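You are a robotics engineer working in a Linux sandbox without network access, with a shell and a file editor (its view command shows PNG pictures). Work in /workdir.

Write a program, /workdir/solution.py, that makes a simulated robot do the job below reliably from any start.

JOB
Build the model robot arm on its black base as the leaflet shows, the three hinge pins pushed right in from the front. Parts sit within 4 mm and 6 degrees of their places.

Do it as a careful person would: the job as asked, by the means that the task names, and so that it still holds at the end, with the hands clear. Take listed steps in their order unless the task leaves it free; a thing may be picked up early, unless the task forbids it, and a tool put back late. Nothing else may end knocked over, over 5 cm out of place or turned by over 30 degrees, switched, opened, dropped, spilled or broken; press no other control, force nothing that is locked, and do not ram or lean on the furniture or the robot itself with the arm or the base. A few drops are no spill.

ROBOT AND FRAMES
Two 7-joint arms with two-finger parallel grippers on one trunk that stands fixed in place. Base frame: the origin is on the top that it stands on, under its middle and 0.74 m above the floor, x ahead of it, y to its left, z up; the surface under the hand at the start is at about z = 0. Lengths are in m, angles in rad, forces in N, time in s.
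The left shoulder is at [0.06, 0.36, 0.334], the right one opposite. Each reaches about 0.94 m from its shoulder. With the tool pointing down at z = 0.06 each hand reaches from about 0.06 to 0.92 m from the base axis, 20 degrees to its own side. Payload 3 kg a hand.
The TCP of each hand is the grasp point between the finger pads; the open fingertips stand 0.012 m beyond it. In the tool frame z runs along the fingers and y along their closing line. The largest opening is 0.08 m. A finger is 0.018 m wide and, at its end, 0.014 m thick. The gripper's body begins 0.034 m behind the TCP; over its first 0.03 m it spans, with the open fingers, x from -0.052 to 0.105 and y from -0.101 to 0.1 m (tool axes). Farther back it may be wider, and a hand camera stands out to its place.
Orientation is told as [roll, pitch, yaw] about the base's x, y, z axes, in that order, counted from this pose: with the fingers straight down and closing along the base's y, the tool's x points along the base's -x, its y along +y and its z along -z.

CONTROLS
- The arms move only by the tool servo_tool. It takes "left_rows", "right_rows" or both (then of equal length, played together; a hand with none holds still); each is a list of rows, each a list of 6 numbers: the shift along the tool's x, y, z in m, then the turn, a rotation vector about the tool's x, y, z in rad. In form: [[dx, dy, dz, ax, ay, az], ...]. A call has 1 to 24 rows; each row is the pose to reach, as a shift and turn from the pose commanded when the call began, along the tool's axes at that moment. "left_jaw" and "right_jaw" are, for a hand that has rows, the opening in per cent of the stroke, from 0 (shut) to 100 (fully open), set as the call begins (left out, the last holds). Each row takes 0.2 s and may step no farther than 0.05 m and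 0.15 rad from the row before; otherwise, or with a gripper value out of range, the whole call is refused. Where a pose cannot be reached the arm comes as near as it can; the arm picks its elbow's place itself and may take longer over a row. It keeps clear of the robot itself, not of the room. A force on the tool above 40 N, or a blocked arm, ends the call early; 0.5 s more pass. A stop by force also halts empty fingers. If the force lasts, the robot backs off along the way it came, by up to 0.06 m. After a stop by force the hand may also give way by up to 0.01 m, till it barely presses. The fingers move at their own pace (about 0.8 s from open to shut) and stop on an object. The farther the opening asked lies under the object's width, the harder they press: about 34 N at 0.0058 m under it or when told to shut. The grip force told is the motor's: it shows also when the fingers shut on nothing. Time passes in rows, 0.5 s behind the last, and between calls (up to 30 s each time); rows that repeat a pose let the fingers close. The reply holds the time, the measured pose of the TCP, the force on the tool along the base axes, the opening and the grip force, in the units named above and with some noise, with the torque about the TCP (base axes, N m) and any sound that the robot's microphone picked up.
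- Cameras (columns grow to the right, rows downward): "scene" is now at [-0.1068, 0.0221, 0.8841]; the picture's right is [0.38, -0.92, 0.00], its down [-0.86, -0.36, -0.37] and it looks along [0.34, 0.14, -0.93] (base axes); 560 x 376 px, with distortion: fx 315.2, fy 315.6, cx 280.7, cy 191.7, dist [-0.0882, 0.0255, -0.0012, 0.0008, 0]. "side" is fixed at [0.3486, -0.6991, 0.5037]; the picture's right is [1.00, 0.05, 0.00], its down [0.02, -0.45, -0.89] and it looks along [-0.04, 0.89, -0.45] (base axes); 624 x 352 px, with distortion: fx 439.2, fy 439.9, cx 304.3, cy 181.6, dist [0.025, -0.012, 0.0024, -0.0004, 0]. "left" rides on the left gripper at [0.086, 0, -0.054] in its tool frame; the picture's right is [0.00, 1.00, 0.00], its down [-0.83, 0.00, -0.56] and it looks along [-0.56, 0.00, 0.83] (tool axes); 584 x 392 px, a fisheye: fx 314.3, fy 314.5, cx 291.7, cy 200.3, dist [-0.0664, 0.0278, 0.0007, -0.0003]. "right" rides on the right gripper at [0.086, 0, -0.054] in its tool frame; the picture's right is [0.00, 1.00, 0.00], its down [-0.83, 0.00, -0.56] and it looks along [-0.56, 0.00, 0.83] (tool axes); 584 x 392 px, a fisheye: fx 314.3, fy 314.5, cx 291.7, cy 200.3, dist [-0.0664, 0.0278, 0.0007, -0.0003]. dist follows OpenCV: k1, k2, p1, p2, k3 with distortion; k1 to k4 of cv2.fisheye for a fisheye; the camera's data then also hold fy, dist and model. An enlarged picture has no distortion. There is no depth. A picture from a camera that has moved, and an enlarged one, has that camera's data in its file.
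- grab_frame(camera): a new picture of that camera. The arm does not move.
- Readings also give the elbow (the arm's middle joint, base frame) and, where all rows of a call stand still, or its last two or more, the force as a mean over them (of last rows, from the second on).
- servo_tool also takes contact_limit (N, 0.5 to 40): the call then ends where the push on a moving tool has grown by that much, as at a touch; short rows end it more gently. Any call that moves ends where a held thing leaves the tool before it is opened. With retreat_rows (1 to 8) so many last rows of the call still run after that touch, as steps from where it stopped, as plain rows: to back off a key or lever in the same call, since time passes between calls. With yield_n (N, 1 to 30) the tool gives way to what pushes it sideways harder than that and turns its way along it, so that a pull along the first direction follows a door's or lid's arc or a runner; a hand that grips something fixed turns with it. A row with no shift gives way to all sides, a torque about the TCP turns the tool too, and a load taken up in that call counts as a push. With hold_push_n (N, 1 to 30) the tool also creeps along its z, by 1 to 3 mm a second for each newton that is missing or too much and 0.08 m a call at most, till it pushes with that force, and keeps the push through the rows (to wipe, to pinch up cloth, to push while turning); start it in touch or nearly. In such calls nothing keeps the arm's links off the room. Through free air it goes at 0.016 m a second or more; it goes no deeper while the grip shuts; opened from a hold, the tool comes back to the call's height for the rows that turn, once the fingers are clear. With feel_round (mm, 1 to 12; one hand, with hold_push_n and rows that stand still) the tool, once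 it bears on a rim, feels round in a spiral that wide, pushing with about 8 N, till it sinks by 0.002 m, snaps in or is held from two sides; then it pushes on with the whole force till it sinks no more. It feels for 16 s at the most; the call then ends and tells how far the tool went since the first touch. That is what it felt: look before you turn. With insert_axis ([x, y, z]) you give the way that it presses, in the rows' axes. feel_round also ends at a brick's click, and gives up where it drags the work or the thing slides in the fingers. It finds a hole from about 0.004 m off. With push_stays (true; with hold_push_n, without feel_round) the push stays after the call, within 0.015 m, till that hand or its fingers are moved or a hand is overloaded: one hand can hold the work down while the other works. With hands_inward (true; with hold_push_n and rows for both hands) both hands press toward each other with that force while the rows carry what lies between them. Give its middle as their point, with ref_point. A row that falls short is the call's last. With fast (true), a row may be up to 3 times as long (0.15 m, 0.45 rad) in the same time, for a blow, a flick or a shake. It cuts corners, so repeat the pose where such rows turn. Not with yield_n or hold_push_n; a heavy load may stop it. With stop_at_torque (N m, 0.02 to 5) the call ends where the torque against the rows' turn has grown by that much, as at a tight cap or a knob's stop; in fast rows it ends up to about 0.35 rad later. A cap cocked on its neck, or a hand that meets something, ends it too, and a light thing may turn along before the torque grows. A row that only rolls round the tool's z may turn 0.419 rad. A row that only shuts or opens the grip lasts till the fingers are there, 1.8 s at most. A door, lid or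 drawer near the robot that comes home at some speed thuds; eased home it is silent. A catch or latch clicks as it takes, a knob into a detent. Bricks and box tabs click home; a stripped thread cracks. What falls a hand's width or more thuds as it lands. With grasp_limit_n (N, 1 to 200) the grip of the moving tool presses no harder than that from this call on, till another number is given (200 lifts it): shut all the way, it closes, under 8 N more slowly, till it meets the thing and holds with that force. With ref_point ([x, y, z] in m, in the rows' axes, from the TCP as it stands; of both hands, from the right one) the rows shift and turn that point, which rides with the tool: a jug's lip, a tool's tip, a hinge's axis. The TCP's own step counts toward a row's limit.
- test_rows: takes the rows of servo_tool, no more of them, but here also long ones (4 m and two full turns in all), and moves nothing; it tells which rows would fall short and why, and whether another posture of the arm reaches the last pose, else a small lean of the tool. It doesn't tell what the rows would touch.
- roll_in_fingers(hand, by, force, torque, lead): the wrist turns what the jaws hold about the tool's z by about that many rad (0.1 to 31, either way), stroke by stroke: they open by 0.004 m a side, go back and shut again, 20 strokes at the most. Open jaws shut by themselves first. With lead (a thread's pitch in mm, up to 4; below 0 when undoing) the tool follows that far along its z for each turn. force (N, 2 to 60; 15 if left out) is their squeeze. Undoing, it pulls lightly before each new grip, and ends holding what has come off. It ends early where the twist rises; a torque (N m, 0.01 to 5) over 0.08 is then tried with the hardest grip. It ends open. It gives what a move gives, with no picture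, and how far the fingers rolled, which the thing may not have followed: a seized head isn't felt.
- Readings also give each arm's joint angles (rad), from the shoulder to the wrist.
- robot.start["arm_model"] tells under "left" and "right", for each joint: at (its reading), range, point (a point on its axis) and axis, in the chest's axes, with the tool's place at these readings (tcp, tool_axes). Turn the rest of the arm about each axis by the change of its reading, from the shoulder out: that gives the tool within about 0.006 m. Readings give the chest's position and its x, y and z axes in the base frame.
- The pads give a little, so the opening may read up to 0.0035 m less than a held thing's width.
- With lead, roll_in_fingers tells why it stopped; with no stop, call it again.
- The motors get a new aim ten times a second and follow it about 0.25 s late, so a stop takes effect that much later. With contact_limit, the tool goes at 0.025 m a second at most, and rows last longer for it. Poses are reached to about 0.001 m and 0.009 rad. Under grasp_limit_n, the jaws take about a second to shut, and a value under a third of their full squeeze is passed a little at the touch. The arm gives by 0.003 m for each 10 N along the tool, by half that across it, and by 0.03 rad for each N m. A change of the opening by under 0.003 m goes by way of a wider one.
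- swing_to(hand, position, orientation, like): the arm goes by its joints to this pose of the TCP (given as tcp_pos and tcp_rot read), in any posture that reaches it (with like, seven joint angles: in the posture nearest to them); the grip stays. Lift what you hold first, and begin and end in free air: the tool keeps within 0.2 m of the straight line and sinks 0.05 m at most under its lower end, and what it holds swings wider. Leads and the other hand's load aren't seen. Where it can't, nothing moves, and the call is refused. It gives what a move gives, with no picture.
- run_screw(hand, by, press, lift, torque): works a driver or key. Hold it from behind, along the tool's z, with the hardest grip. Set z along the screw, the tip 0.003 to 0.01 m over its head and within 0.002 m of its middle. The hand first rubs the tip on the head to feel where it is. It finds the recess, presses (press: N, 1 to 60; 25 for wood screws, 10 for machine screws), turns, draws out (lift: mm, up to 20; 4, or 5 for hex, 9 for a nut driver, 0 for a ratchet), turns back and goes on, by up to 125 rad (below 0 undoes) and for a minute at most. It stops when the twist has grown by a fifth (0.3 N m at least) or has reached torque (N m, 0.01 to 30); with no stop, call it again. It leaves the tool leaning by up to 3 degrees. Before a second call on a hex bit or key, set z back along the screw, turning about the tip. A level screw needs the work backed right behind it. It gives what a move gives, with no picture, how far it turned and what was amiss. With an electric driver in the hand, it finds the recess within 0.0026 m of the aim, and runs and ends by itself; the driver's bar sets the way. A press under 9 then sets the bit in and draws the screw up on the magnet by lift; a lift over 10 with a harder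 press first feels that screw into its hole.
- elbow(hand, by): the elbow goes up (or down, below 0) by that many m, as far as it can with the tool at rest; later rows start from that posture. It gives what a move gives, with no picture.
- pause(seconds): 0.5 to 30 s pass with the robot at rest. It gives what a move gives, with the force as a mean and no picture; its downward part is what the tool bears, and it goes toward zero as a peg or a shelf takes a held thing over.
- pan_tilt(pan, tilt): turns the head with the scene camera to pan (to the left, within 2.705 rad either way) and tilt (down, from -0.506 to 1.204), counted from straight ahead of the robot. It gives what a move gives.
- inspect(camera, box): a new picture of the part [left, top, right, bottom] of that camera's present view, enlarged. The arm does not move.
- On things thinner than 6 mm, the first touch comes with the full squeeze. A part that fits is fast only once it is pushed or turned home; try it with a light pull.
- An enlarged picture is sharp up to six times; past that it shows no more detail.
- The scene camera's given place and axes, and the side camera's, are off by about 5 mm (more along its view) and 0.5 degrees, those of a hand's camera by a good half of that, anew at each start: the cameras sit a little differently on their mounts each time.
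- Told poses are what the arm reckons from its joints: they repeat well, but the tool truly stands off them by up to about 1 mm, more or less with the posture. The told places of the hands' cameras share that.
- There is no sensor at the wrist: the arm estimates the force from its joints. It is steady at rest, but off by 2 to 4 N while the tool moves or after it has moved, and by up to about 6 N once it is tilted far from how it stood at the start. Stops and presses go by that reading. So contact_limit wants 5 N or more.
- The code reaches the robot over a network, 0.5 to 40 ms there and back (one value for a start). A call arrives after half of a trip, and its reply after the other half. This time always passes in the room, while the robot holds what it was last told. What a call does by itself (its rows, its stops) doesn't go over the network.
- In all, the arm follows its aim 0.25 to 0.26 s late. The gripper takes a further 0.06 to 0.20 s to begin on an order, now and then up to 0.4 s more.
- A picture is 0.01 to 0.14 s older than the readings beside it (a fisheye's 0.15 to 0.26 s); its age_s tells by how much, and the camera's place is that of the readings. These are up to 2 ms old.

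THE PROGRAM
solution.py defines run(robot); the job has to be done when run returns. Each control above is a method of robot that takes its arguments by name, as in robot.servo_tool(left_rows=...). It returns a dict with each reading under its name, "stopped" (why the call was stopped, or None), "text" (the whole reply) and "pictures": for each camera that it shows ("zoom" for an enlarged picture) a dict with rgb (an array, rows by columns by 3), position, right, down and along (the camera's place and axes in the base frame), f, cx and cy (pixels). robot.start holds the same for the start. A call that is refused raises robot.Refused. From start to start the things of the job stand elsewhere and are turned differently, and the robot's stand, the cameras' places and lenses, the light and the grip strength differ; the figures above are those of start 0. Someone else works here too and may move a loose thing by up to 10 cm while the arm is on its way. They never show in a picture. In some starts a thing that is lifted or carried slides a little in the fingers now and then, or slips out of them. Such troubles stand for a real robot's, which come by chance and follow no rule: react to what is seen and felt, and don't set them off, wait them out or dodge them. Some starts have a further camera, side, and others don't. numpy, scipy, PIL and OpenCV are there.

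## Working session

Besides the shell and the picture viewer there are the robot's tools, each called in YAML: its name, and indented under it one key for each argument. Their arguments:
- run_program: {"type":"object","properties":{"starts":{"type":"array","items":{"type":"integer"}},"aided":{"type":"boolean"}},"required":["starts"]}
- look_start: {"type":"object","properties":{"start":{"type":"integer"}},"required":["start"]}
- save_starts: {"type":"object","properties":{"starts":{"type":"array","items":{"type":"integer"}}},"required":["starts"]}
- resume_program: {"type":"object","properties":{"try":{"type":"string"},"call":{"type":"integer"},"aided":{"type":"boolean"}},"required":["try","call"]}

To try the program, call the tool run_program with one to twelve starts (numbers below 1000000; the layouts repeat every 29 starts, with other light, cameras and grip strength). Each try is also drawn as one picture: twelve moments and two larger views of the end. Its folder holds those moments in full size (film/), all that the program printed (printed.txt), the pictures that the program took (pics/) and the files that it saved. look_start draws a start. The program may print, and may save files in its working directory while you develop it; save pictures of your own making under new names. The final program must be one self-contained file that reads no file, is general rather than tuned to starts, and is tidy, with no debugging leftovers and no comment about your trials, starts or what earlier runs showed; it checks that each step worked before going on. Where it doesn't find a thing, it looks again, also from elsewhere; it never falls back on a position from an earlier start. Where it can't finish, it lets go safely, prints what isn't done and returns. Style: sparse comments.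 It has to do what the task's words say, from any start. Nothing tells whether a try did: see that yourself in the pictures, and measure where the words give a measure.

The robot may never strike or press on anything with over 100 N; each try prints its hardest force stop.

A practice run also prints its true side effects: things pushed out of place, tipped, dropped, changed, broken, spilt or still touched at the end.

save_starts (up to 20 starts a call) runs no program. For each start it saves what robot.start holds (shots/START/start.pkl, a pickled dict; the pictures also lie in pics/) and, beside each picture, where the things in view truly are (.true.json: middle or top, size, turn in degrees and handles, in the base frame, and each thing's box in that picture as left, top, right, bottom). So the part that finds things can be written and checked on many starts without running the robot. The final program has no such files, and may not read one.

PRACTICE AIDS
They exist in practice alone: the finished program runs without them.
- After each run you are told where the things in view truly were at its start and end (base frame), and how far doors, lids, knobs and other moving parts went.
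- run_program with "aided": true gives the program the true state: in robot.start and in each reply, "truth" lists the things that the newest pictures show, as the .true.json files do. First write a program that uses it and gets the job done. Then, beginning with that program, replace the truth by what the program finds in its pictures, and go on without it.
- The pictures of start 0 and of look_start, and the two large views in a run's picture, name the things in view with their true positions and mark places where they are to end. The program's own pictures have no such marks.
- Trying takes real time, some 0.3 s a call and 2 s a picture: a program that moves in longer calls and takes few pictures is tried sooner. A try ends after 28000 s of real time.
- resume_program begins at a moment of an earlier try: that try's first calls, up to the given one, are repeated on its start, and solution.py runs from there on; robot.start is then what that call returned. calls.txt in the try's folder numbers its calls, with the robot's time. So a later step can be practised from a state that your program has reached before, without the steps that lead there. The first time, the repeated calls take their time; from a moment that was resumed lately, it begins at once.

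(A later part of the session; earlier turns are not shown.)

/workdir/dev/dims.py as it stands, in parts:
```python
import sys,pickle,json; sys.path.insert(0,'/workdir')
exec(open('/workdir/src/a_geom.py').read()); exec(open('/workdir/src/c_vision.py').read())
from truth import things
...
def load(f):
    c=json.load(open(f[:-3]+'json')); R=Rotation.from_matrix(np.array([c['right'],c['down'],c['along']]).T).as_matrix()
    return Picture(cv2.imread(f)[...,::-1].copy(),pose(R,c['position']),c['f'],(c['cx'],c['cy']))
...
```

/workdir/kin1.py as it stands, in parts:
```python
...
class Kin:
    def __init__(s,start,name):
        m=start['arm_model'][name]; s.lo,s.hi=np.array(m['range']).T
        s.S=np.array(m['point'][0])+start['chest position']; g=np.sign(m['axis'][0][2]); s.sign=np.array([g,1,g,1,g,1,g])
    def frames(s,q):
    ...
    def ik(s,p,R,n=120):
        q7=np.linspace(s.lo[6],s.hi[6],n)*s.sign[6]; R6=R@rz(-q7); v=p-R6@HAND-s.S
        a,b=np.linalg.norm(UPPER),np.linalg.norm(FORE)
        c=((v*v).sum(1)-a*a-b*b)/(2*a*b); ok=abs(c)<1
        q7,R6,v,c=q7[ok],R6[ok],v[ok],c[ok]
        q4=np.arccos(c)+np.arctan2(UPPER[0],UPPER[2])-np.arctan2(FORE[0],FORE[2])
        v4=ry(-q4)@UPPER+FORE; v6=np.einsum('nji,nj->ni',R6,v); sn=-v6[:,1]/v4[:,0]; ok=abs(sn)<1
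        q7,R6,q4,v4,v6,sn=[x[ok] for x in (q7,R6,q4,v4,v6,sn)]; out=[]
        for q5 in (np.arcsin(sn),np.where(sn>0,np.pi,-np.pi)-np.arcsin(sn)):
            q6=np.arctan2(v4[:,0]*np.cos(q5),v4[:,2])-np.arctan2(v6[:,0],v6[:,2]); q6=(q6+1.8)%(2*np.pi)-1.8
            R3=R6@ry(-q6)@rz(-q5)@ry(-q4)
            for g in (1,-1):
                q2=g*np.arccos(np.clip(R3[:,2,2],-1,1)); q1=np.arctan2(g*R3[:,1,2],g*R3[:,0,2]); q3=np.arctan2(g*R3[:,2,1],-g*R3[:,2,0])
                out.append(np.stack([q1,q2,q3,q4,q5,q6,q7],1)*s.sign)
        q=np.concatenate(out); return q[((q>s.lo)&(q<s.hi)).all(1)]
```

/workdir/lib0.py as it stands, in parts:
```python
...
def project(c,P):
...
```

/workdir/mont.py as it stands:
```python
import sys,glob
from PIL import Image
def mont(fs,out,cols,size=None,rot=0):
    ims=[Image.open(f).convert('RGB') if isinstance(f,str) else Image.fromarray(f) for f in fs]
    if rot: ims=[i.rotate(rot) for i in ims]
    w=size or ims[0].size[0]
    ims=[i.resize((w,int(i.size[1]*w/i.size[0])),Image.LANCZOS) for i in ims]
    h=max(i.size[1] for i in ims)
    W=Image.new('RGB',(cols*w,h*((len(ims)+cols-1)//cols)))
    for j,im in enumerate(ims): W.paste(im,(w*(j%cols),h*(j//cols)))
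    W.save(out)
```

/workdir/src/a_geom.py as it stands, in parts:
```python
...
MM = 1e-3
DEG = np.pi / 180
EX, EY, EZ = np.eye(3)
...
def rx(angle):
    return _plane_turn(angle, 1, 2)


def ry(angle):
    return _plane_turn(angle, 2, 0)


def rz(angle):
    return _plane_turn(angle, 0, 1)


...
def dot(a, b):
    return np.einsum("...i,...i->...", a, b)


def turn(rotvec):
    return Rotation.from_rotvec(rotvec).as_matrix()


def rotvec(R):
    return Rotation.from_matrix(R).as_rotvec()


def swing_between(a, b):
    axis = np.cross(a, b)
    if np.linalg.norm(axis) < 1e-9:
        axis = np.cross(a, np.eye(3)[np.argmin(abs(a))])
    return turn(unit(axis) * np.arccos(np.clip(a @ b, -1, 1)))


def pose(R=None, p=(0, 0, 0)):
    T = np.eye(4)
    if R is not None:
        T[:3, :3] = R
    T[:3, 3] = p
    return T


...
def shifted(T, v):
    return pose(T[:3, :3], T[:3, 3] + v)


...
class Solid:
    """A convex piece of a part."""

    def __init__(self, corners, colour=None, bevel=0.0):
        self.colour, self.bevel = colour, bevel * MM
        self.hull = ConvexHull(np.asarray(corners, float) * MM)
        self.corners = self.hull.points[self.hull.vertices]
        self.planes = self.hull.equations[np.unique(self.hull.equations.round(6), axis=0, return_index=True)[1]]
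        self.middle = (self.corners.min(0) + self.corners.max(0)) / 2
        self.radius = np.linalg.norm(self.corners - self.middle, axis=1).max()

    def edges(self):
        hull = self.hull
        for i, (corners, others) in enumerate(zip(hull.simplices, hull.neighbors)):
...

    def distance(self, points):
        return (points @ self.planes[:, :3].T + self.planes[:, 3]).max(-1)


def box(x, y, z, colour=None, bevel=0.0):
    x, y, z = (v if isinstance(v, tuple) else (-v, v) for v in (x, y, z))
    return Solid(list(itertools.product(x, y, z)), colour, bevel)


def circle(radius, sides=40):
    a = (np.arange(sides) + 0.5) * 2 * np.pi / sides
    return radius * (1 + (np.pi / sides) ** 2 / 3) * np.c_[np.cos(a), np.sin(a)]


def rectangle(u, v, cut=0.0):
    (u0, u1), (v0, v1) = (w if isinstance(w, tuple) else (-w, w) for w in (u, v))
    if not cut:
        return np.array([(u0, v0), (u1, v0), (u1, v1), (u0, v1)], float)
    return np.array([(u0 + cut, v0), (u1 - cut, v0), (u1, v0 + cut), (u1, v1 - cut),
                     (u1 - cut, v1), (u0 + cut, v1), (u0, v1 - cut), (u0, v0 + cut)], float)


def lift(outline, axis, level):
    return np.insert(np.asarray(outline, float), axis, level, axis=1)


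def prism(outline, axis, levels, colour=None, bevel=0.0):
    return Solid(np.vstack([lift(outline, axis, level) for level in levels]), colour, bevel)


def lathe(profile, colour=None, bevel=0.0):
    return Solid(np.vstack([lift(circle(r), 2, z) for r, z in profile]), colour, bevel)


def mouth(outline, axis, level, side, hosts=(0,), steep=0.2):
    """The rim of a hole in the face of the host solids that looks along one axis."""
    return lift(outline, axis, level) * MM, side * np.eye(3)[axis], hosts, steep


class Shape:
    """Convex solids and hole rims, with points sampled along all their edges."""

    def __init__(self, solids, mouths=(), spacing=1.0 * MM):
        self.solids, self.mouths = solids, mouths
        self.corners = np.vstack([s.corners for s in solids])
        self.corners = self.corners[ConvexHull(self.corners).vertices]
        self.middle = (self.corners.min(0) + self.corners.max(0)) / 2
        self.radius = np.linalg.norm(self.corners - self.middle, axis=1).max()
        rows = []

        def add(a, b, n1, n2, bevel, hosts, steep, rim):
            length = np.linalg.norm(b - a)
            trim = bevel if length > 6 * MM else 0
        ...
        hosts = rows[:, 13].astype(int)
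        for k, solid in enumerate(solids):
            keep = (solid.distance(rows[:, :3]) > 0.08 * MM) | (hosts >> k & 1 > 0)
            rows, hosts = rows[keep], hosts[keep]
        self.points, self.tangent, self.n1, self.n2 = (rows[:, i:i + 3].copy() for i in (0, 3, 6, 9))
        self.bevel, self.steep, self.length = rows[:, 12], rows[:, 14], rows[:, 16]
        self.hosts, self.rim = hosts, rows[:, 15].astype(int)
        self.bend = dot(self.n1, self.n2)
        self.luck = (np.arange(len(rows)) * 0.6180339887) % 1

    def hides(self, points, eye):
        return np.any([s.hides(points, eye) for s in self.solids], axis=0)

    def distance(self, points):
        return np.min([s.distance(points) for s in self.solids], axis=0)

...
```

View /workdir/pics/a.png

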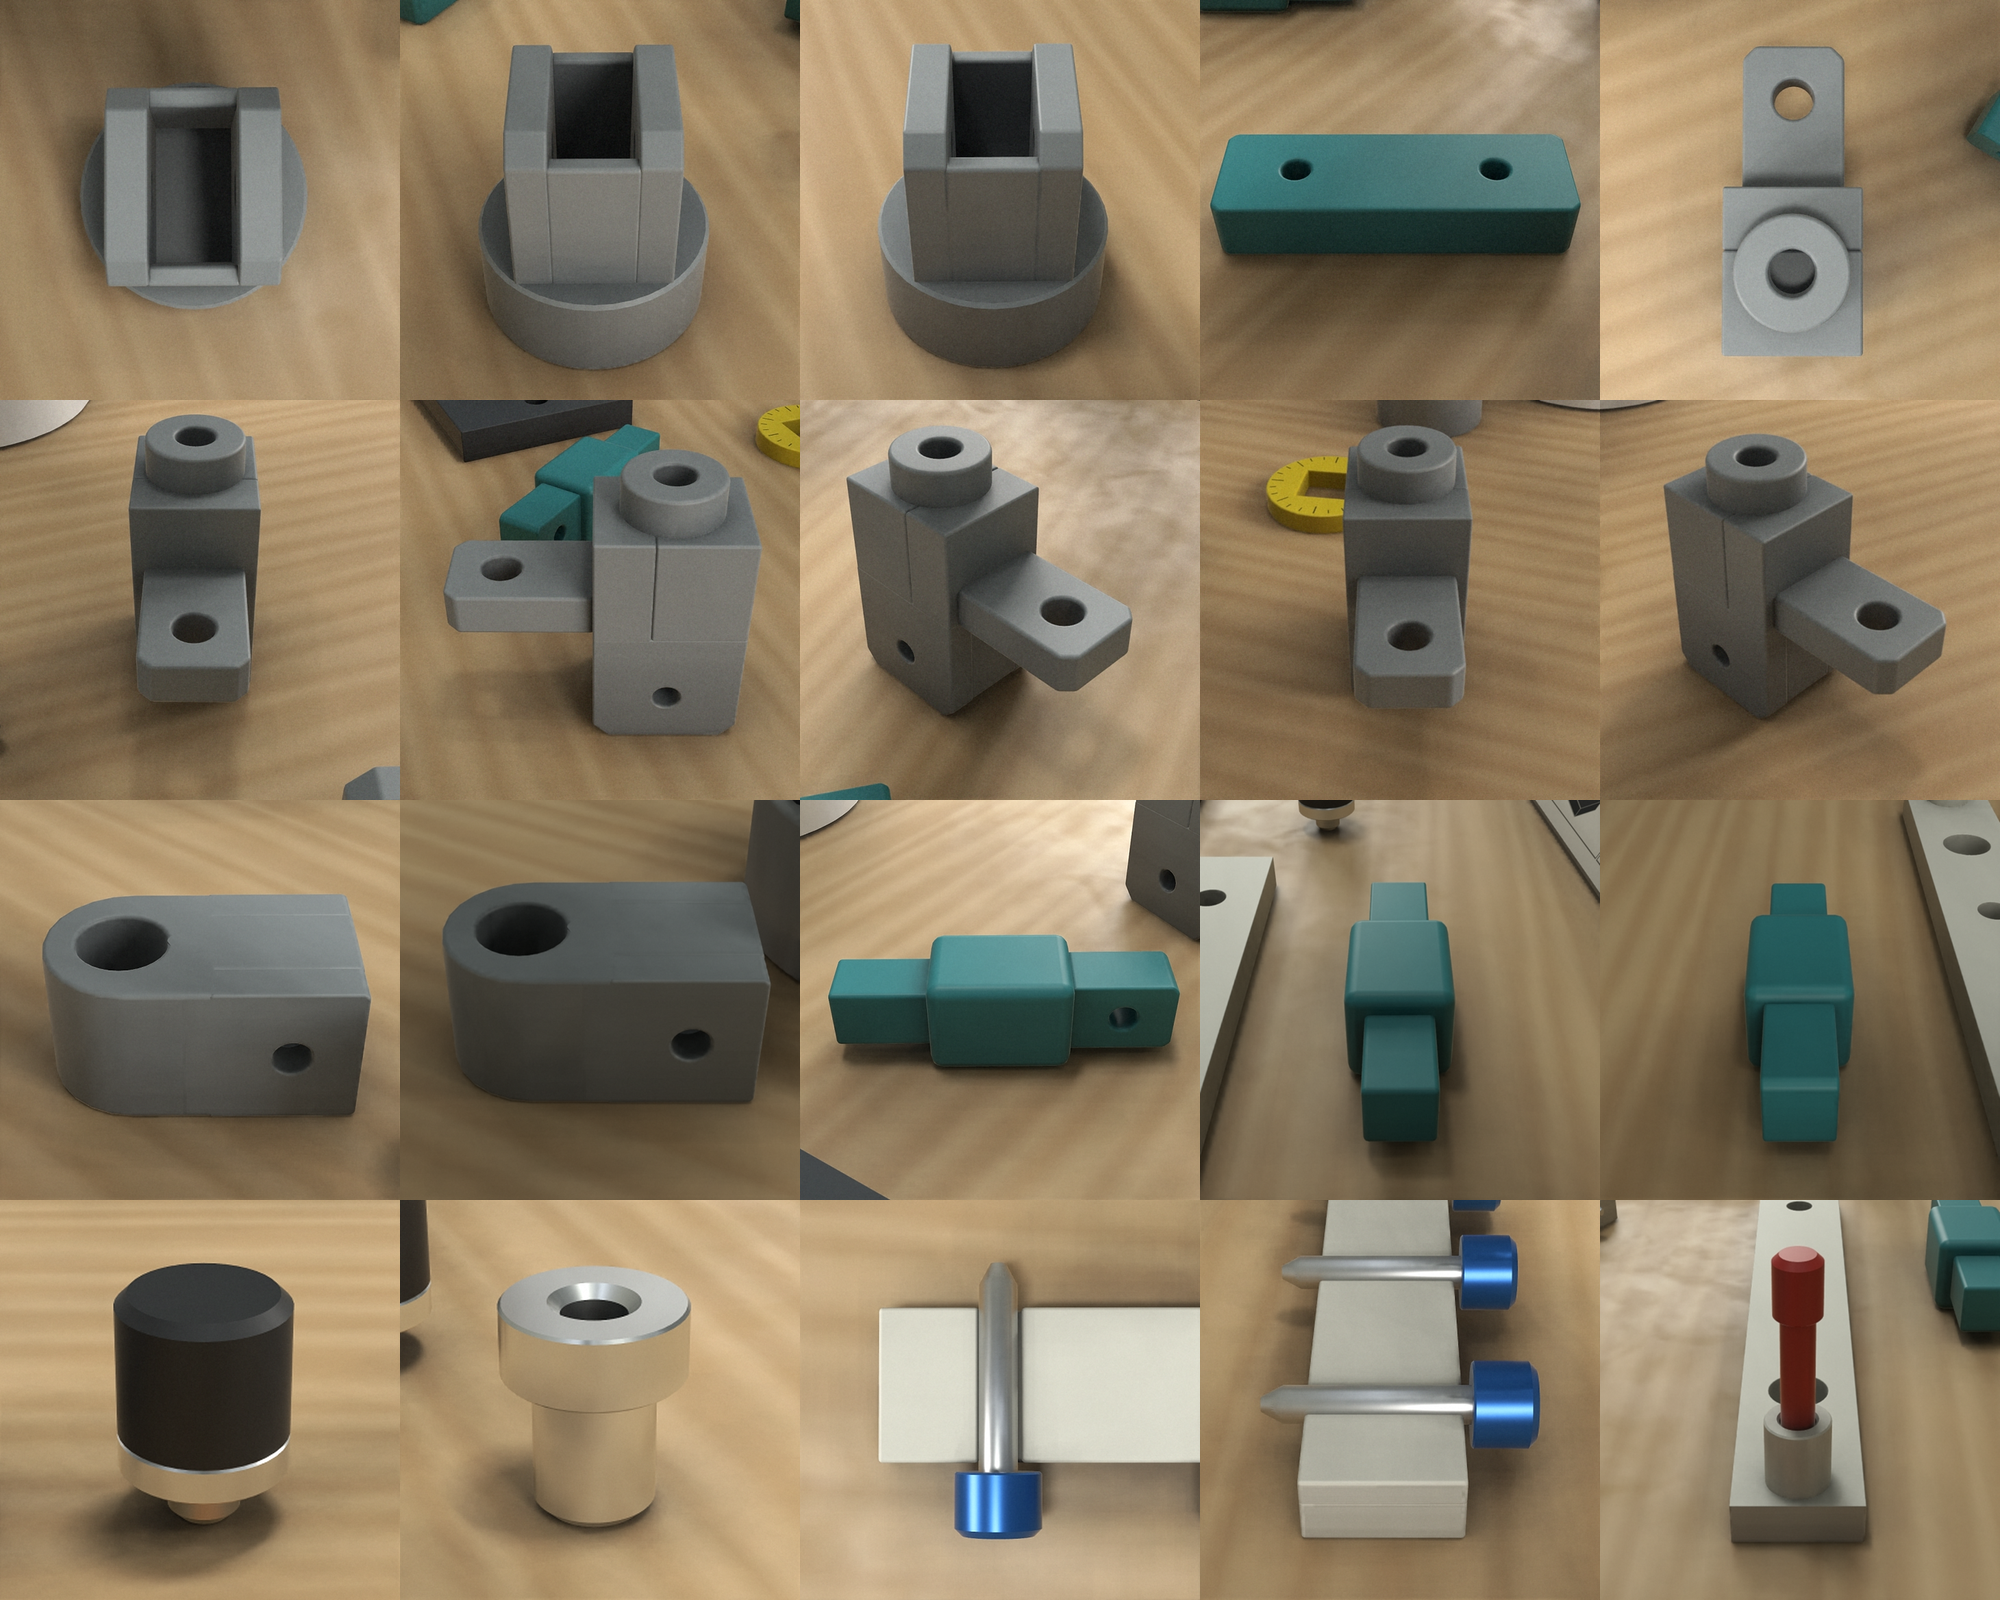

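```bash
cd /workdir && python -c "
import pickle,numpy as np,cv2
from lib0 import project
from mont import mont
ims=[]
xs=np.arange(0.9,-0.15,-0.0035); ys=np.arange(1.0,-0.9,-0.0035)
P=np.stack([*np.meshgrid(xs,ys,indexing='ij'),np.zeros((len(xs),len(ys)))],-1)
for s in range(0,16):
    d=pickle.load(open(f'shots/{s}/start.pkl','rb')); c=d['pictures']['scene']
    uv=project(c,P.reshape(-1,3)).reshape(len(xs),len(ys),2).astype(np.float32)
    im=cv2.remap(c['rgb'],uv[...,0],uv[...,1],cv2.INTER_LINEAR); cv2.putText(im,str(s),(5,25),0,0.8,(255,0,0),2)
    for y in(-.6,-.3,0,.3,.6): im[::6,int((1-y)/.0035)]=255
    for x in(0,.3,.6): im[int((.9-x)/.0035),::6]=255
    ims.append(im)
mont(ims,'pics/a.png',4,500)
"
```

```text
(no output)
```

View /workdir/pics/a.png

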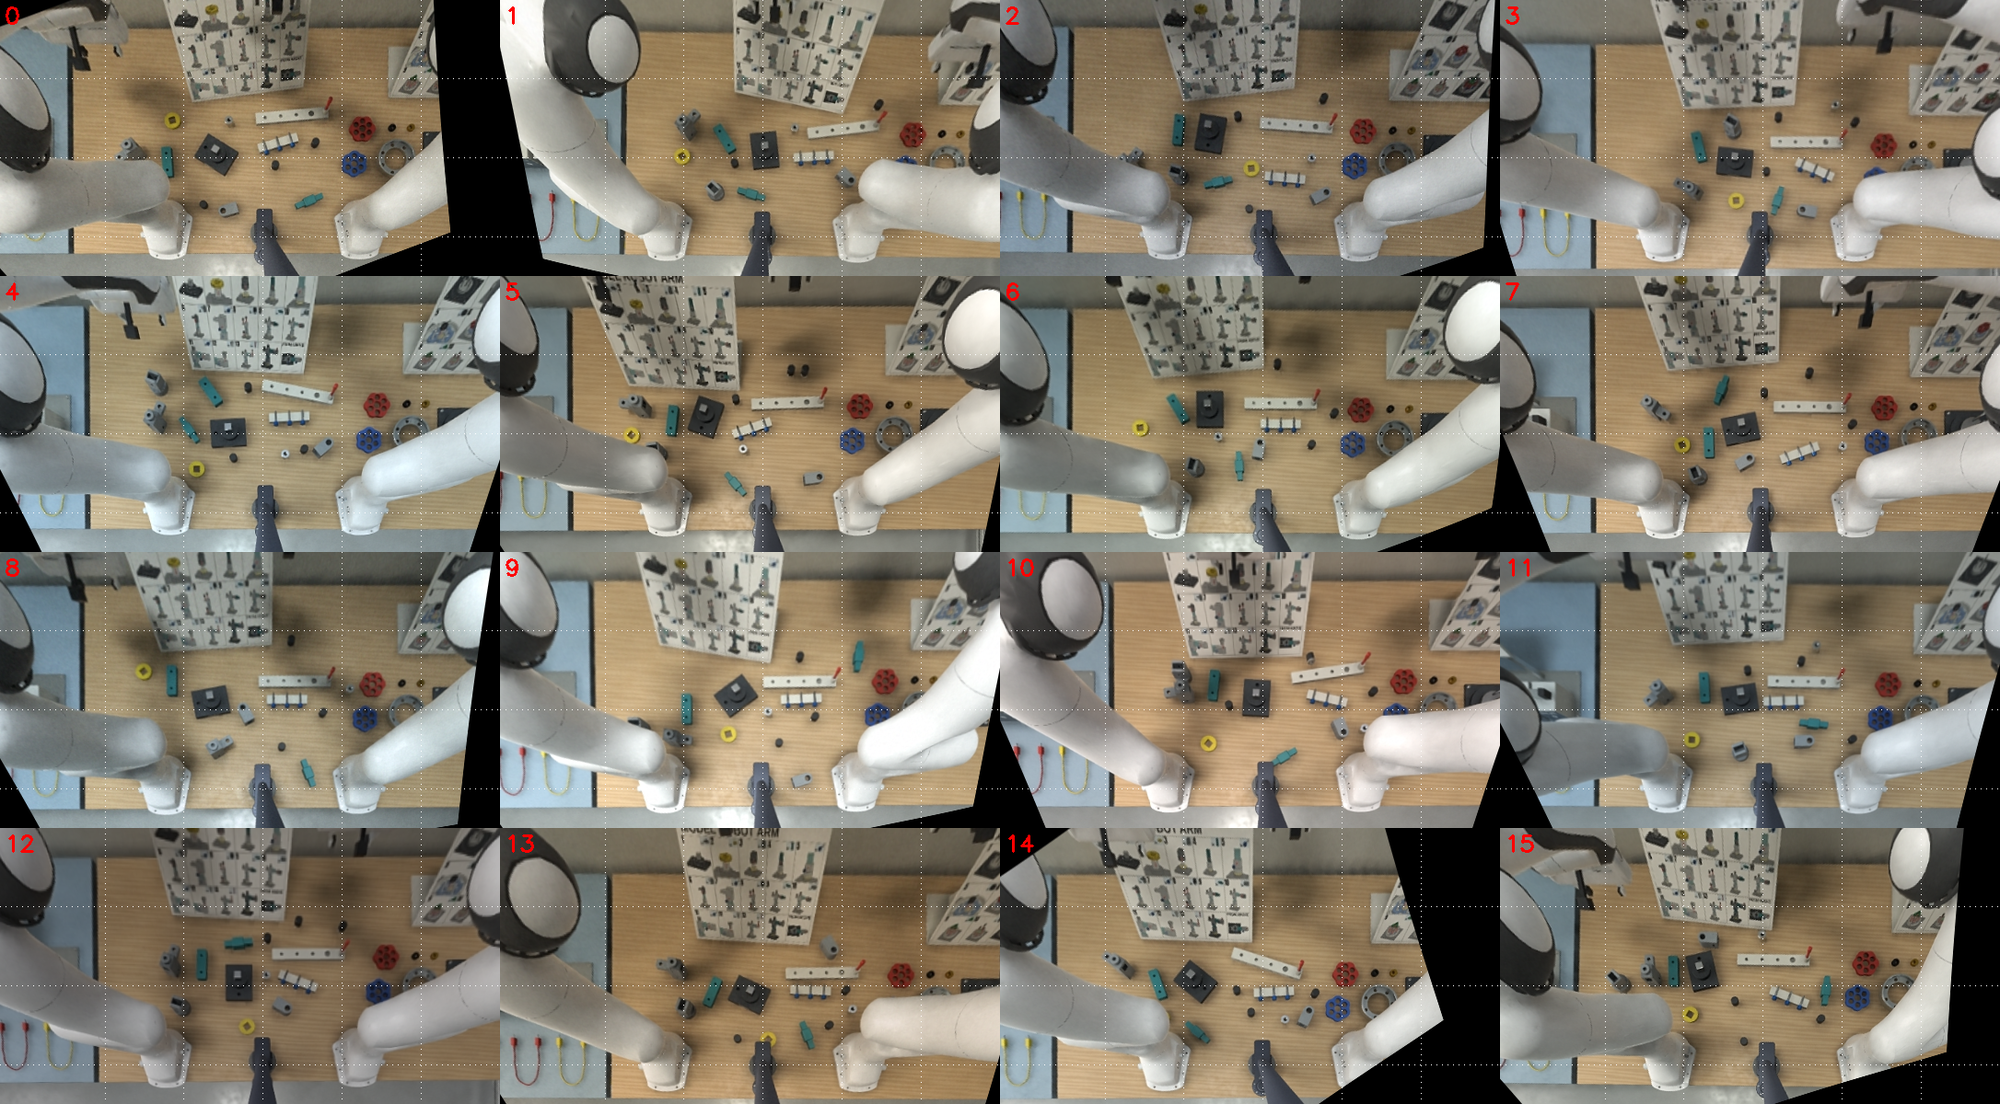

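```bash
cd /workdir && python - <<'EOF'
import re
s=open('src/a_geom.py').read()
s=s.replace('''    def __init__(self, corners, colour=None, bevel=0.0):
        self.colour, self.bevel = colour, bevel * MM
''','''    def __init__(self, corners, colour=None, bevel=0.0, rounding=0.0):
        self.colour, self.bevel, self.rounding = colour, bevel * MM, rounding * MM
''')
s=s.replace('''        self.middle = (self.corners.min(0) + self.corners.max(0)) / 2
        self.radius = np.linalg.norm(self.corners - self.middle, axis=1).max()

    def edges(self):''','''        self.middle = (self.corners.min(0) + self.corners.max(0)) / 2
        self.half = self.corners.max(0) - self.middle
        self.radius = np.linalg.norm(self.corners - self.middle, axis=1).max()

    def edges(self):''')
s=s.replace('''def lathe(profile, colour=None, bevel=0.0):
    return Solid(np.vstack([lift(circle(r), 2, z) for r, z in profile]), colour, bevel)
''','''def lathe(profile, colour=None, bevel=0.0, at=(0, 0)):
    corners = np.vstack([lift(circle(r) + at, 2, z) for r, z in profile])
    return Solid(corners, colour, bevel, max(r for r, _ in profile))
''')
s=s.replace('''    def distance(self, points):
        return (points @ self.planes[:, :3].T + self.planes[:, 3]).max(-1)

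''','''    def distance(self, points):
        return (points @ self.planes[:, :3].T + self.planes[:, 3]).max(-1)

    def skin(self, spacing):
        """Points spread evenly over the surface, corners first."""
        points = [self.corners]
        for a, b, _, _ in self.edges():
            points.append(np.linspace(a, b, int(np.linalg.norm(b - a) / spacing * 3) + 2))
        for a, b, c in self.hull.points[self.hull.simplices]:
            n = int(max(np.linalg.norm(b - a), np.linalg.norm(c - a)) / spacing * 2) + 2
            u, v = np.triu_indices(n)
            points.append(a + np.outer(u, b - a) / (n - 1) + np.outer(n - 1 - v, c - a) / (n - 1))
        points = np.vstack(points)
        return points[np.unique(np.floor(points / spacing + 0.37), axis=0, return_index=True)[1]]

''')
open('src/a_geom.py','w').write(s)
EOF
cat > src/b_parts.py <<'EOF'


# ---------------------------------------------------------------- the kit and the leaflet

def at(x=0.0, y=0.0, z=0.0, R=None):
    return pose(R, np.array([x, y, z]) * MM)


def spins(n):
    return [pose(rz(2 * np.pi * k / n)) for k in range(n)]


class Grip:
    """A place on a part for the pads: middle (mm), closing axis, width (mm) and how unwelcome it is."""

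    def __init__(self, middle, axis, width, cost=0.0):
        self.middle, self.axis, self.width, self.cost = np.array(middle) * MM, axis, width * MM, cost

    def poses(self):
        """The tool in the part's frame, for every way of coming at this grip."""
        first = EX if self.axis[2] else EZ
        for angle in np.arange(0, 360, 10) * DEG:
            z = turn(self.axis * angle) @ first
            for y in (self.axis, -self.axis):
                yield pose(np.c_[np.cross(y, z), y, z], self.middle)


class Kind:
    """A sort of part; turns are the ways it can be turned and still be the same."""

    def __init__(self, name, shape, turns=None, grips=(), count=1):
        self.name, self.shape, self.grips, self.count = name, shape, grips, count
        self.round = turns is None
        self.turns = np.array(spins(24) if self.round else turns)

    def nearest(self, T, wanted):
        """The pose that is the same as T for this part and nearest to the wanted one."""
        if self.round:
            return pose(swing_between(wanted[:3, 2], T[:3, 2]) @ wanted[:3, :3], T[:3, 3])
        return max(T @ self.turns, key=lambda S: np.trace(S[:3, :3].T @ wanted[:3, :3]))


def cross_hole(x, z, half, hosts=(0,)):
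    return [mouth(circle(4.45) + (x, z), 1, side * half, side, hosts) for side in (-1, 1)]


HALF_TURN_X, HALF_TURN_Y, HALF_TURN_Z = (pose(R(np.pi)) for R in (rx, ry, rz))

BASE = Kind("base", Shape(
    [box((-72, 60), 50, (0, 18), "black", 0.6), lathe([(33, 17), (33, 36)], "black", 0.6),
     box(12, 12, (35, 64), "grey", 1.0)],
    [mouth(circle(6.6) + (-52.5, 0), 2, 18, 1)]), spins(1), [Grip((0, 0, 52), EY, 24), Grip((0, 0, 52), EX, 24)])

RING = Kind("dial ring", Shape(
    [lathe([(29.5, 0), (29.5, 10)], "yellow", 0.6)],
    [mouth(rectangle(12.5, 12.5), 2, 10, 1), mouth(rectangle(12.5, 12.5), 2, 0, -1)]), spins(4),
    [Grip((0, 0, 14), rz(a * DEG) @ EY, 59, 0.1 * (a > 0)) for a in range(0, 90, 15)])

TURRET = Kind("turret", Shape(
    [lathe([(31, 0), (31, 25.7)], "grey", 0.8), box(23, 20, (25, 64), "grey", 0.6)]
    + [prism([(-23, 25), (23, 25), (23, 64), (17, 70), (-17, 70), (-23, 64)], 1, (s * 10.4, s * 20), "grey", 0.6)
       for s in (-1, 1)],
    cross_hole(0, 50.3, 20, (1, 2, 3))
    + [mouth(rectangle(18.5, 10.6), 2, 64, 1, (1,)), mouth(rectangle(12.5, 12.5), 2, 0, -1)]), spins(2),
    [Grip((0, 0, 56), EY, 40), Grip((0, 0, 44), EY, 40, 0.2), Grip((0, 0, 52), EX, 46, 0.2),
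     Grip((0, 0, 42), EX, 46, 0.4)])

LOWER_ARM = Kind("lower arm", Shape(
    [prism(rectangle(18, 55, 2), 1, (-10, 10), "teal", 1.0)], cross_hole(0, 31, 10) + cross_hole(0, -31, 10)),
    [np.eye(4), HALF_TURN_X, HALF_TURN_Y, HALF_TURN_Z],
    [Grip((0, y, z), EX, 36, cost) for z, cost in ((40, 0.0), (28, 0.1), (16, 0.3)) for y in (-4, 4)]
    + [Grip((0, 0, 42), EY, 20, 0.2), Grip((0, 0, 20), EY, 20, 0.4)])

ELBOW = Kind("elbow housing", Shape(
    [prism([(-24, 5), (-19, 0), (19, 0), (24, 5), (24, 78), (-24, 78)], 1, (-20, 20), "grey", 0.6),
     lathe([(16, 77), (16, 90)], "grey", 0.8),
     prism([(-23, -16), (-23, 16), (-66, 16), (-70, 12), (-70, -12), (-66, -16)], 2, (42, 56), "grey", 0.8)],
    cross_hole(0, 18.2, 20) + [mouth(circle(6.7), 2, 90, 1, (1,)), mouth(circle(6.7) + (-53, 0), 2, 56, 1, (2,)),
                               mouth(rectangle(10.5, (48.5, 71.5)), 0, 24, 1), mouth(rectangle(18.5, 10.5), 2, 0, -1)]),
    spins(1),
    [Grip((0, 0, 67), EY, 40), Grip((0, 0, 52), EY, 40, 0.2), Grip((0, 0, 36), EY, 40, 0.4),
     Grip((0, -6, 27), EX, 48, 0.8), Grip((0, 6, 27), EX, 48, 0.8)])

FOREARM = Kind("forearm", Shape(
    [box((-23.2, 20.8), 16, 16, "teal", 3.5), box(53, 10, 11, "teal", 1.0)], cross_hole(36.7, 0, 10, (1,))),
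    [np.eye(4), HALF_TURN_X],
    [Grip((x, 0, 0), EY, 32, cost) for x, cost in ((8, 0.0), (0, 0.1))]
    + [Grip((42, 0, 0), EY, 20, 0.5), Grip((8, 0, 0), EZ, 32, 0.5)])

WRIST = Kind("wrist housing", Shape(
    [prism(np.r_[circle(20) + (52, 0), [(0, 20), (0, -20)]], 2, (-18, 18), "grey", 0.6)],
    cross_hole(16, 0, 20) + [mouth(circle(10.5) + (54, 0), 2, 18 * s, s) for s in (-1, 1)]
    + [mouth(rectangle(10.5, 11.5), 0, 0, -1)]), [np.eye(4), HALF_TURN_X],
    [Grip((38, 0, 0), EY, 40), Grip((28, 0, 0), EY, 40, 0.1), Grip((32, 0, 0), EZ, 36, 0.5)])

MOTOR = Kind("axis motor", Shape(
    [lathe([(14, 16.5), (14, 38.2), (12.2, 40)], "black"), lathe([(14, 10.3), (14, 16.5)], "metal", 0.4),
     lathe([(4, 0), (6, 3), (6, 11)], "metal")]),
    grips=[Grip((0, 0, 29), EY, 28), Grip((0, 0, 24), EY, 28, 0.2)], count=3)

FLANGE = Kind("tool flange", Shape(
    [lathe([(15, 24.5), (15, 35.2), (14.2, 36)], "metal"), lathe([(8.5, 0), (10, 1.5), (10, 25)], "metal")],
    [mouth(circle(7.5), 2, 36, 1)]),
    grips=[Grip((0, 0, 39), EY, 30), Grip((0, 0, 36), EY, 30, 0.2), Grip((0, 0, 30), EY, 30, 1.0)])

PIN = Kind("hinge pin", Shape(
    [lathe([(9, 43), (9, 54.8), (7.8, 56)], "blue"), lathe([(1.3, 0), (4, 6), (4, 44)], "metal")]),
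    grips=[Grip((0, 0, 54), EY, 18), Grip((0, 0, 57), EY, 18, 0.3)], count=3)

STYLUS = Kind("stylus", Shape(
    [lathe([(7, 66), (7, 82), (5, 84)], "red"), lathe([(1.5, 0), (5, 10), (5, 67)], "red")]),
    grips=[Grip((0, 0, 80), EY, 14), Grip((0, 0, 77), EY, 14, 0.2)])

KIT = (BASE, RING, TURRET, LOWER_ARM, ELBOW, FOREARM, WRIST, MOTOR, FLANGE, PIN, STYLUS)


class Step:
    """A part's place on its host, the way it goes in (host's axes) and how deep (mm)."""

    def __init__(self, title, kind, host, place, way, depth):
        self.title, self.kind, self.host, self.place, self.way, self.depth = title, kind, host, place, way, depth * MM


FROM_FRONT = rx(np.pi / 2)
LEAFLET = (
    Step("dial ring", RING, BASE, at(z=36), -EZ, 28),
    Step("turret", TURRET, BASE, at(z=46), -EZ, 18),
    Step("lower arm", LOWER_ARM, TURRET, at(z=81.3), -EZ, 44),
    Step("shoulder pin", PIN, TURRET, at(0, 23, 50.3, FROM_FRONT), EY, 43),
    Step("elbow housing", ELBOW, LOWER_ARM, at(z=12.8), -EZ, 42),
    Step("elbow pin", PIN, ELBOW, at(0, 23, 18.2, FROM_FRONT), EY, 43),
    Step("base motor", MOTOR, BASE, at(-52.5, 0, 7.7), -EZ, 10.3),
    Step("shelf motor", MOTOR, ELBOW, at(-53, 0, 45.7), -EZ, 10.3),
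    Step("top motor", MOTOR, ELBOW, at(0, 0, 79.7), -EZ, 10.3),
    Step("forearm", FOREARM, ELBOW, at(47.2, 0, 60), -EX, 30),
    Step("wrist housing", WRIST, FOREARM, at(20.8), -EX, 32),
    Step("wrist pin", PIN, WRIST, at(16, 23, 0, FROM_FRONT), EY, 43),
    Step("tool flange", FLANGE, WRIST, at(54, 0, -6.5), -EZ, 24.5),
    Step("stylus", STYLUS, FLANGE, at(z=-30), -EZ, 66),
)
EOF
cat > src/d_body.py <<'EOF'


# ---------------------------------------------------------------- the robot's own build

UPPER_ARM, FORE_ARM, WRIST_TO_TCP = np.array([[0.0825, 0, 0.316], [-0.0825, 0, 0.384], [-0.088, 0, 0.207]])
FINGERS_DOWN = np.diag([-1.0, 1.0, -1.0])
STROKE = 80 * MM

# balls (x, y, z, radius in mm) that cover each link of the right arm; the left arm is its mirror image
LINKS = (
    ((0, 0, -170, 58), (0, -5, -115, 58), (0, -30, -60, 58), (0, -35, 0, 58), (0, -72, 0, 57)),
    ((0, 35, 0, 58), (0, 72, 0, 57), (0, 30, 60, 58), (0, 5, 115, 58), (0, 0, 170, 57)),
    ((0, 0, 215, 57), (25, 15, 262, 57), (82, 28, 316, 54), (82, 58, 316, 52), (55, 35, 290, 54)),
    ((0, -28, 0, 54), (0, -58, 0, 52), (-35, -32, 35, 54), (-75, -8, 70, 56), (-82, 0, 115, 56)),
    ((0, 0, -220, 56), (0, 40, -185, 42), (0, 72, -150, 32), (0, 85, -110, 28), (0, 88, -70, 30), (0, 80, -25, 40),
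     (0, 78, 0, 50), (0, 40, 0, 50)),
    ((0, -8, 0, 50), (-45, 0, -5, 48), (-88, 0, -38, 46), (-88, 0, 0, 48), (-88, 0, 45, 46)),
    ((0, 0, -135, 48),),
)
FOOT = ((0, 0, 105, 62), (0, 0, 50, 72), (-50, 0, 75, 66), (-100, 0, 60, 62), (-10, 62, 15, 34), (-10, -62, 15, 34),
        (-65, 58, 15, 34), (-65, -58, 15, 34), (-120, 50, 15, 34), (-120, -50, 15, 34), (40, 30, 10, 36),
        (40, -30, 10, 36))
MAST = ([(0, 0, 20, 62), (0, 0, 65, 40)] + [(x, 0, 95, 36) for x in range(-120, 61, 36)]
        + [(-0.3 * h, 0, 100 + h, 45) for h in range(30, 331, 50)] + [(-100, 0, z, 55) for z in range(480, 900, 70)]
        + [(-110, 0, 890, 90)])
HAND_BALLS = ([(0, y, -52, 27) for y in range(-84, 85, 28)] + [(0, y, -80, 36) for y in range(-74, 75, 37)]
              + [(93, 0, -66, 26), (58, 0, -84, 20), (-38, 0, -64, 28), (0, -58, -122, 38), (0, 72, -120, 32),
                 (0, 0, -115, 46)])
FINGER_BALLS = ((0, 7, 4, 14), (0, 9, -12, 15), (0, 12, -27, 17))
HAND_SOLIDS = [
    Solid([(x * s, y * t, z) for x, y, z in ((18, 99, -34), (23, 101, -45), (31, 101, -75), (31, 98, -100))
           for s in (-1, 1) for t in (-1, 1)]),
    box((-53, -20), 16, (-82, -46)), box((76, 108), 14, (-84, -48)),
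    prism([(20, -102), (20, -84), (80, -64), (90, -82)], 1, (-14, 14)), lathe([(45, -135), (45, -100)])]
FINGER = [(x * s, y, z) for x, z, ys in ((9, 12, (0, 14)), (10.5, -20, (0, 23)), (10.5, -34, (0, 23)))
          for y in ys for s in (-1, 1)]
HAND_SKIN = np.vstack([s.skin(12 * MM) for s in HAND_SOLIDS])
FINGER_SKIN = Solid(FINGER).skin(6 * MM)
MIRROR = np.array([1, -1, 1])


def both_fingers(points, width):
    points = points + [0, width / 2, 0]
    return np.vstack([points, points * MIRROR])


def hand_skin(width):
    return np.vstack([both_fingers(FINGER_SKIN, width), HAND_SKIN])


def hand_shape(width):
    fingers = both_fingers(np.array(FINGER) * MM, width).reshape(2, -1, 3) / MM
    return Hider(HAND_SOLIDS[:1] + [Solid(f) for f in fingers])


def hand_balls(width, side):
    body, finger = np.array(HAND_BALLS) * MM, np.array(FINGER_BALLS) * MM
    fingers = np.c_[both_fingers(finger[:, :3], width), np.tile(finger[:, 3], 2)]
    return np.vstack([body * [1, side, 1, 1], fingers])


def carried(poses, points):
    return points @ np.swapaxes(poses[..., :3, :3], -1, -2) + poses[..., None, :3, 3]


class Arm:
    """The kinematics of one arm; joint angles come in arrays of one posture a row."""

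    def __init__(self, start, name):
        model = start["arm_model"][name]
        self.name = name
        self.low, self.high = np.array(model["range"]).T
        self.shoulder = np.array(model["point"][0]) + start["chest position"]
        self.side = np.sign(model["axis"][0][2])
        self.signs = np.where(np.arange(7) % 2, 1, self.side)
        self.links = [np.array(link) * MM * [1, self.side, 1, 1] for link in LINKS]
        self.radii = np.concatenate([link[:, 3] for link in self.links])
        self.owner = np.concatenate([[k] * len(link) for k, link in enumerate(self.links)])
        self.foot = np.array(FOOT) * MM + [*self.shoulder[:2], 0, 0]

    def frames(self, q):
        q = np.atleast_2d(q) * self.signs
        R = [rz(q[:, 0])]
        for i in range(1, 7):
            R.append(R[-1] @ (ry if i % 2 else rz)(q[:, i]))
        shoulder = np.broadcast_to(self.shoulder, (len(q), 3))
        elbow = shoulder + R[2] @ UPPER_ARM
        wrist = elbow + R[3] @ FORE_ARM
        T = np.zeros((len(q), 7, 4, 4))
        T[..., :3, :3], T[..., 3, 3] = np.stack(R, 1), 1
        T[..., :3, 3] = np.stack([shoulder] * 3 + [elbow, wrist, wrist, wrist + R[5] @ WRIST_TO_TCP], 1)
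        return T

    def tool(self, q):
        return self.frames(q)[0, 6]

    def balls(self, frames):
        return np.concatenate([carried(frames[:, k], link[:, :3]) for k, link in enumerate(self.links)], 1)

    def slack(self, q):
        return np.minimum(q - self.low, self.high - q).min(-1)

    def solve(self, T, samples=48):
        """Postures that put the tool at T, one set for each of many angles of the last joint."""
        q7 = np.linspace(self.low[6] + 0.1, self.high[6] - 0.1, samples) * self.side
        R6 = T[:3, :3] @ rz(-q7)
        reach = T[:3, 3] - R6 @ WRIST_TO_TCP - self.shoulder
        a, b = np.linalg.norm(UPPER_ARM), np.linalg.norm(FORE_ARM)
        cos4 = (dot(reach, reach) - a * a - b * b) / (2 * a * b)
        q4 = (np.arccos(np.clip(cos4, -1, 1)) + np.arctan2(UPPER_ARM[0], UPPER_ARM[2])
              - np.arctan2(FORE_ARM[0], FORE_ARM[2]))
        in4, in6 = ry(-q4) @ UPPER_ARM + FORE_ARM, np.einsum("nji,nj->ni", R6, reach)
        sin5 = -in6[:, 1] / in4[:, 0]
        ok = (abs(cos4) < 0.985) & (abs(sin5) < 1)
        q7, R6, q4, in4, in6, q5 = q7[ok], R6[ok], q4[ok], in4[ok], in6[ok], np.arcsin(sin5[ok])
        found = []
        for q5 in (q5, np.copysign(np.pi, q5) - q5):
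            q6 = np.arctan2(in4[:, 0] * np.cos(q5), in4[:, 2]) - np.arctan2(in6[:, 0], in6[:, 2])
            q6 = (q6 + 1.8) % (2 * np.pi) - 1.8
            R3 = R6 @ ry(-q6) @ rz(-q5) @ ry(-q4)
            for s in (1, -1):
                q1, q3 = np.arctan2(s * R3[:, 1, 2], s * R3[:, 0, 2]), np.arctan2(s * R3[:, 2, 1], -s * R3[:, 2, 0])
                found.append(np.c_[q1, s * np.arccos(np.clip(R3[:, 2, 2], -1, 1)), q3, q4, q5, q6, q7] * self.signs)
        q = np.vstack(found)
        return q[self.slack(q) > 0.06]

    def jacobian(self, frames):
        axes = np.where((np.arange(7) % 2)[:, None], frames[..., :3, 1], frames[..., :3, 2]) * self.signs[:, None]
        return np.concatenate([np.cross(axes, frames[:, 6:, :3, 3] - frames[..., :3, 3]), axes], 2).swapaxes(1, 2)

    def follow(self, q, poses):
        """The postures that rows through these poses lead to, and whether they get there with ease."""
        q, trail, ok = np.atleast_2d(q), [], True
        for T in poses:
            before = q
            for _ in range(3):
                frames = self.frames(q)
                error = np.c_[T[:3, 3] - frames[:, 6, :3, 3], rotvec(T[:3, :3] @ frames[:, 6, :3, :3].swapaxes(1, 2))]
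                J = self.jacobian(frames)
                q = q + (np.linalg.solve(J @ J.swapaxes(1, 2) + 1e-5 * np.eye(6), error[..., None]) * J).sum(1)
            ok = ok & (abs(error).max(1) < 0.002) & (abs(q - before).max(1) < 0.3) & (self.slack(q) > 0.05)
            trail.append(q)
        return np.stack(trail, 1), ok

    def nimbleness(self, q):
        """Small near postures from which the tool cannot move every way."""
        J = self.jacobian(self.frames(q)) * np.array([1, 1, 1, 0.3, 0.3, 0.3])[:, None]
        return np.linalg.svd(J, compute_uv=False)[:, -1]
EOF
python - <<'EOF'
s=open('/workdir/src/a_geom.py').read()
s=s.replace('''class Shape:
    """Convex solids and hole rims, with points sampled along all their edges."""
''','''class Hider:
    """Convex solids that block the view."""

    def __init__(self, solids):
        self.solids = solids

    def hides(self, points, eye):
        return np.any([s.hides(points, eye) for s in self.solids], axis=0)


class Shape(Hider):
    """Convex solids and hole rims, with points sampled along all their edges."""
''')
s=s.replace('''        self.solids, self.mouths = solids, mouths
        self.corners = np.vstack''','''        super().__init__(solids)
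        self.mouths = mouths
        self.corners = np.vstack''')
s=s.replace('''        self.luck = (np.arange(len(rows)) * 0.6180339887) % 1

    def hides(self, points, eye):
        return np.any([s.hides(points, eye) for s in self.solids], axis=0)
''','''        self.luck = (np.arange(len(rows)) * 0.6180339887) % 1
''')
open('/workdir/src/a_geom.py','w').write(s)
EOF
cd /workdir && time python -c "
for f in ('a_geom','b_parts','c_vision','d_body'): exec(open(f'src/{f}.py').read())
print(len(HAND_SKIN),len(FINGER_SKIN))
import pickle,time
d=pickle.load(open('shots/0/start.pkl','rb'))
for n in('left','right'):
    A=Arm(d,n); q=np.array(d[n+'_joint angles']); T=A.tool(q); print(T.round(4),d[n+'_tcp_pos'])
    t=time.time(); Q=A.solve(T); print(len(Q),time.time()-t, abs(A.frames(Q)[:,6]-T).max(),A.nimbleness(Q).round(2))
    t=time.time(); tr,ok=A.follow(Q,[shifted(T,EZ*k*.02) for k in range(1,5)]); print(time.time()-t,ok.mean())
"
```

```text
702 144
[[-1.000e+00  1.000e-04 -1.300e-03  4.573e-01]
 [ 1.000e-04  1.000e+00 -1.000e-03  4.406e-01]
 [ 1.300e-03 -1.000e-03 -1.000e+00  2.604e-01]
 [ 0.000e+00  0.000e+00  0.000e+00  1.000e+00]] [0.4572, 0.4404, 0.2606]
29 0.00044608116149902344 6.036837696399289e-16 [0.17 0.16 0.15 0.13 0.13 0.13 0.14 0.13 0.13 0.13 0.15 0.16 0.17 0.17
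 0.16 0.15 0.13 0.13 0.13 0.14 0.16 0.15 0.14 0.13 0.13 0.13 0.15 0.16
 0.17]
0.0034558773040771484 1.0
[[-1.000e+00 -2.000e-04  4.000e-04  5.684e-01]
 [-2.000e-04  1.000e+00  5.000e-04 -2.240e-02]
 [-4.000e-04  5.000e-04 -1.000e+00  2.852e-01]
 [ 0.000e+00  0.000e+00  0.000e+00  1.000e+00]] [0.5685, -0.0226, 0.2853]
23 0.00032806396484375 5.765787153277913e-16 [0.15 0.13 0.11 0.1  0.1  0.11 0.13 0.12 0.1  0.1  0.11 0.12 0.14 0.15
 0.13 0.11 0.1  0.1  0.11 0.1  0.11 0.12 0.14]
0.0029714107513427734 1.0
real	0m0.525s
user	0m0.797s
sys	0m0.031s
```

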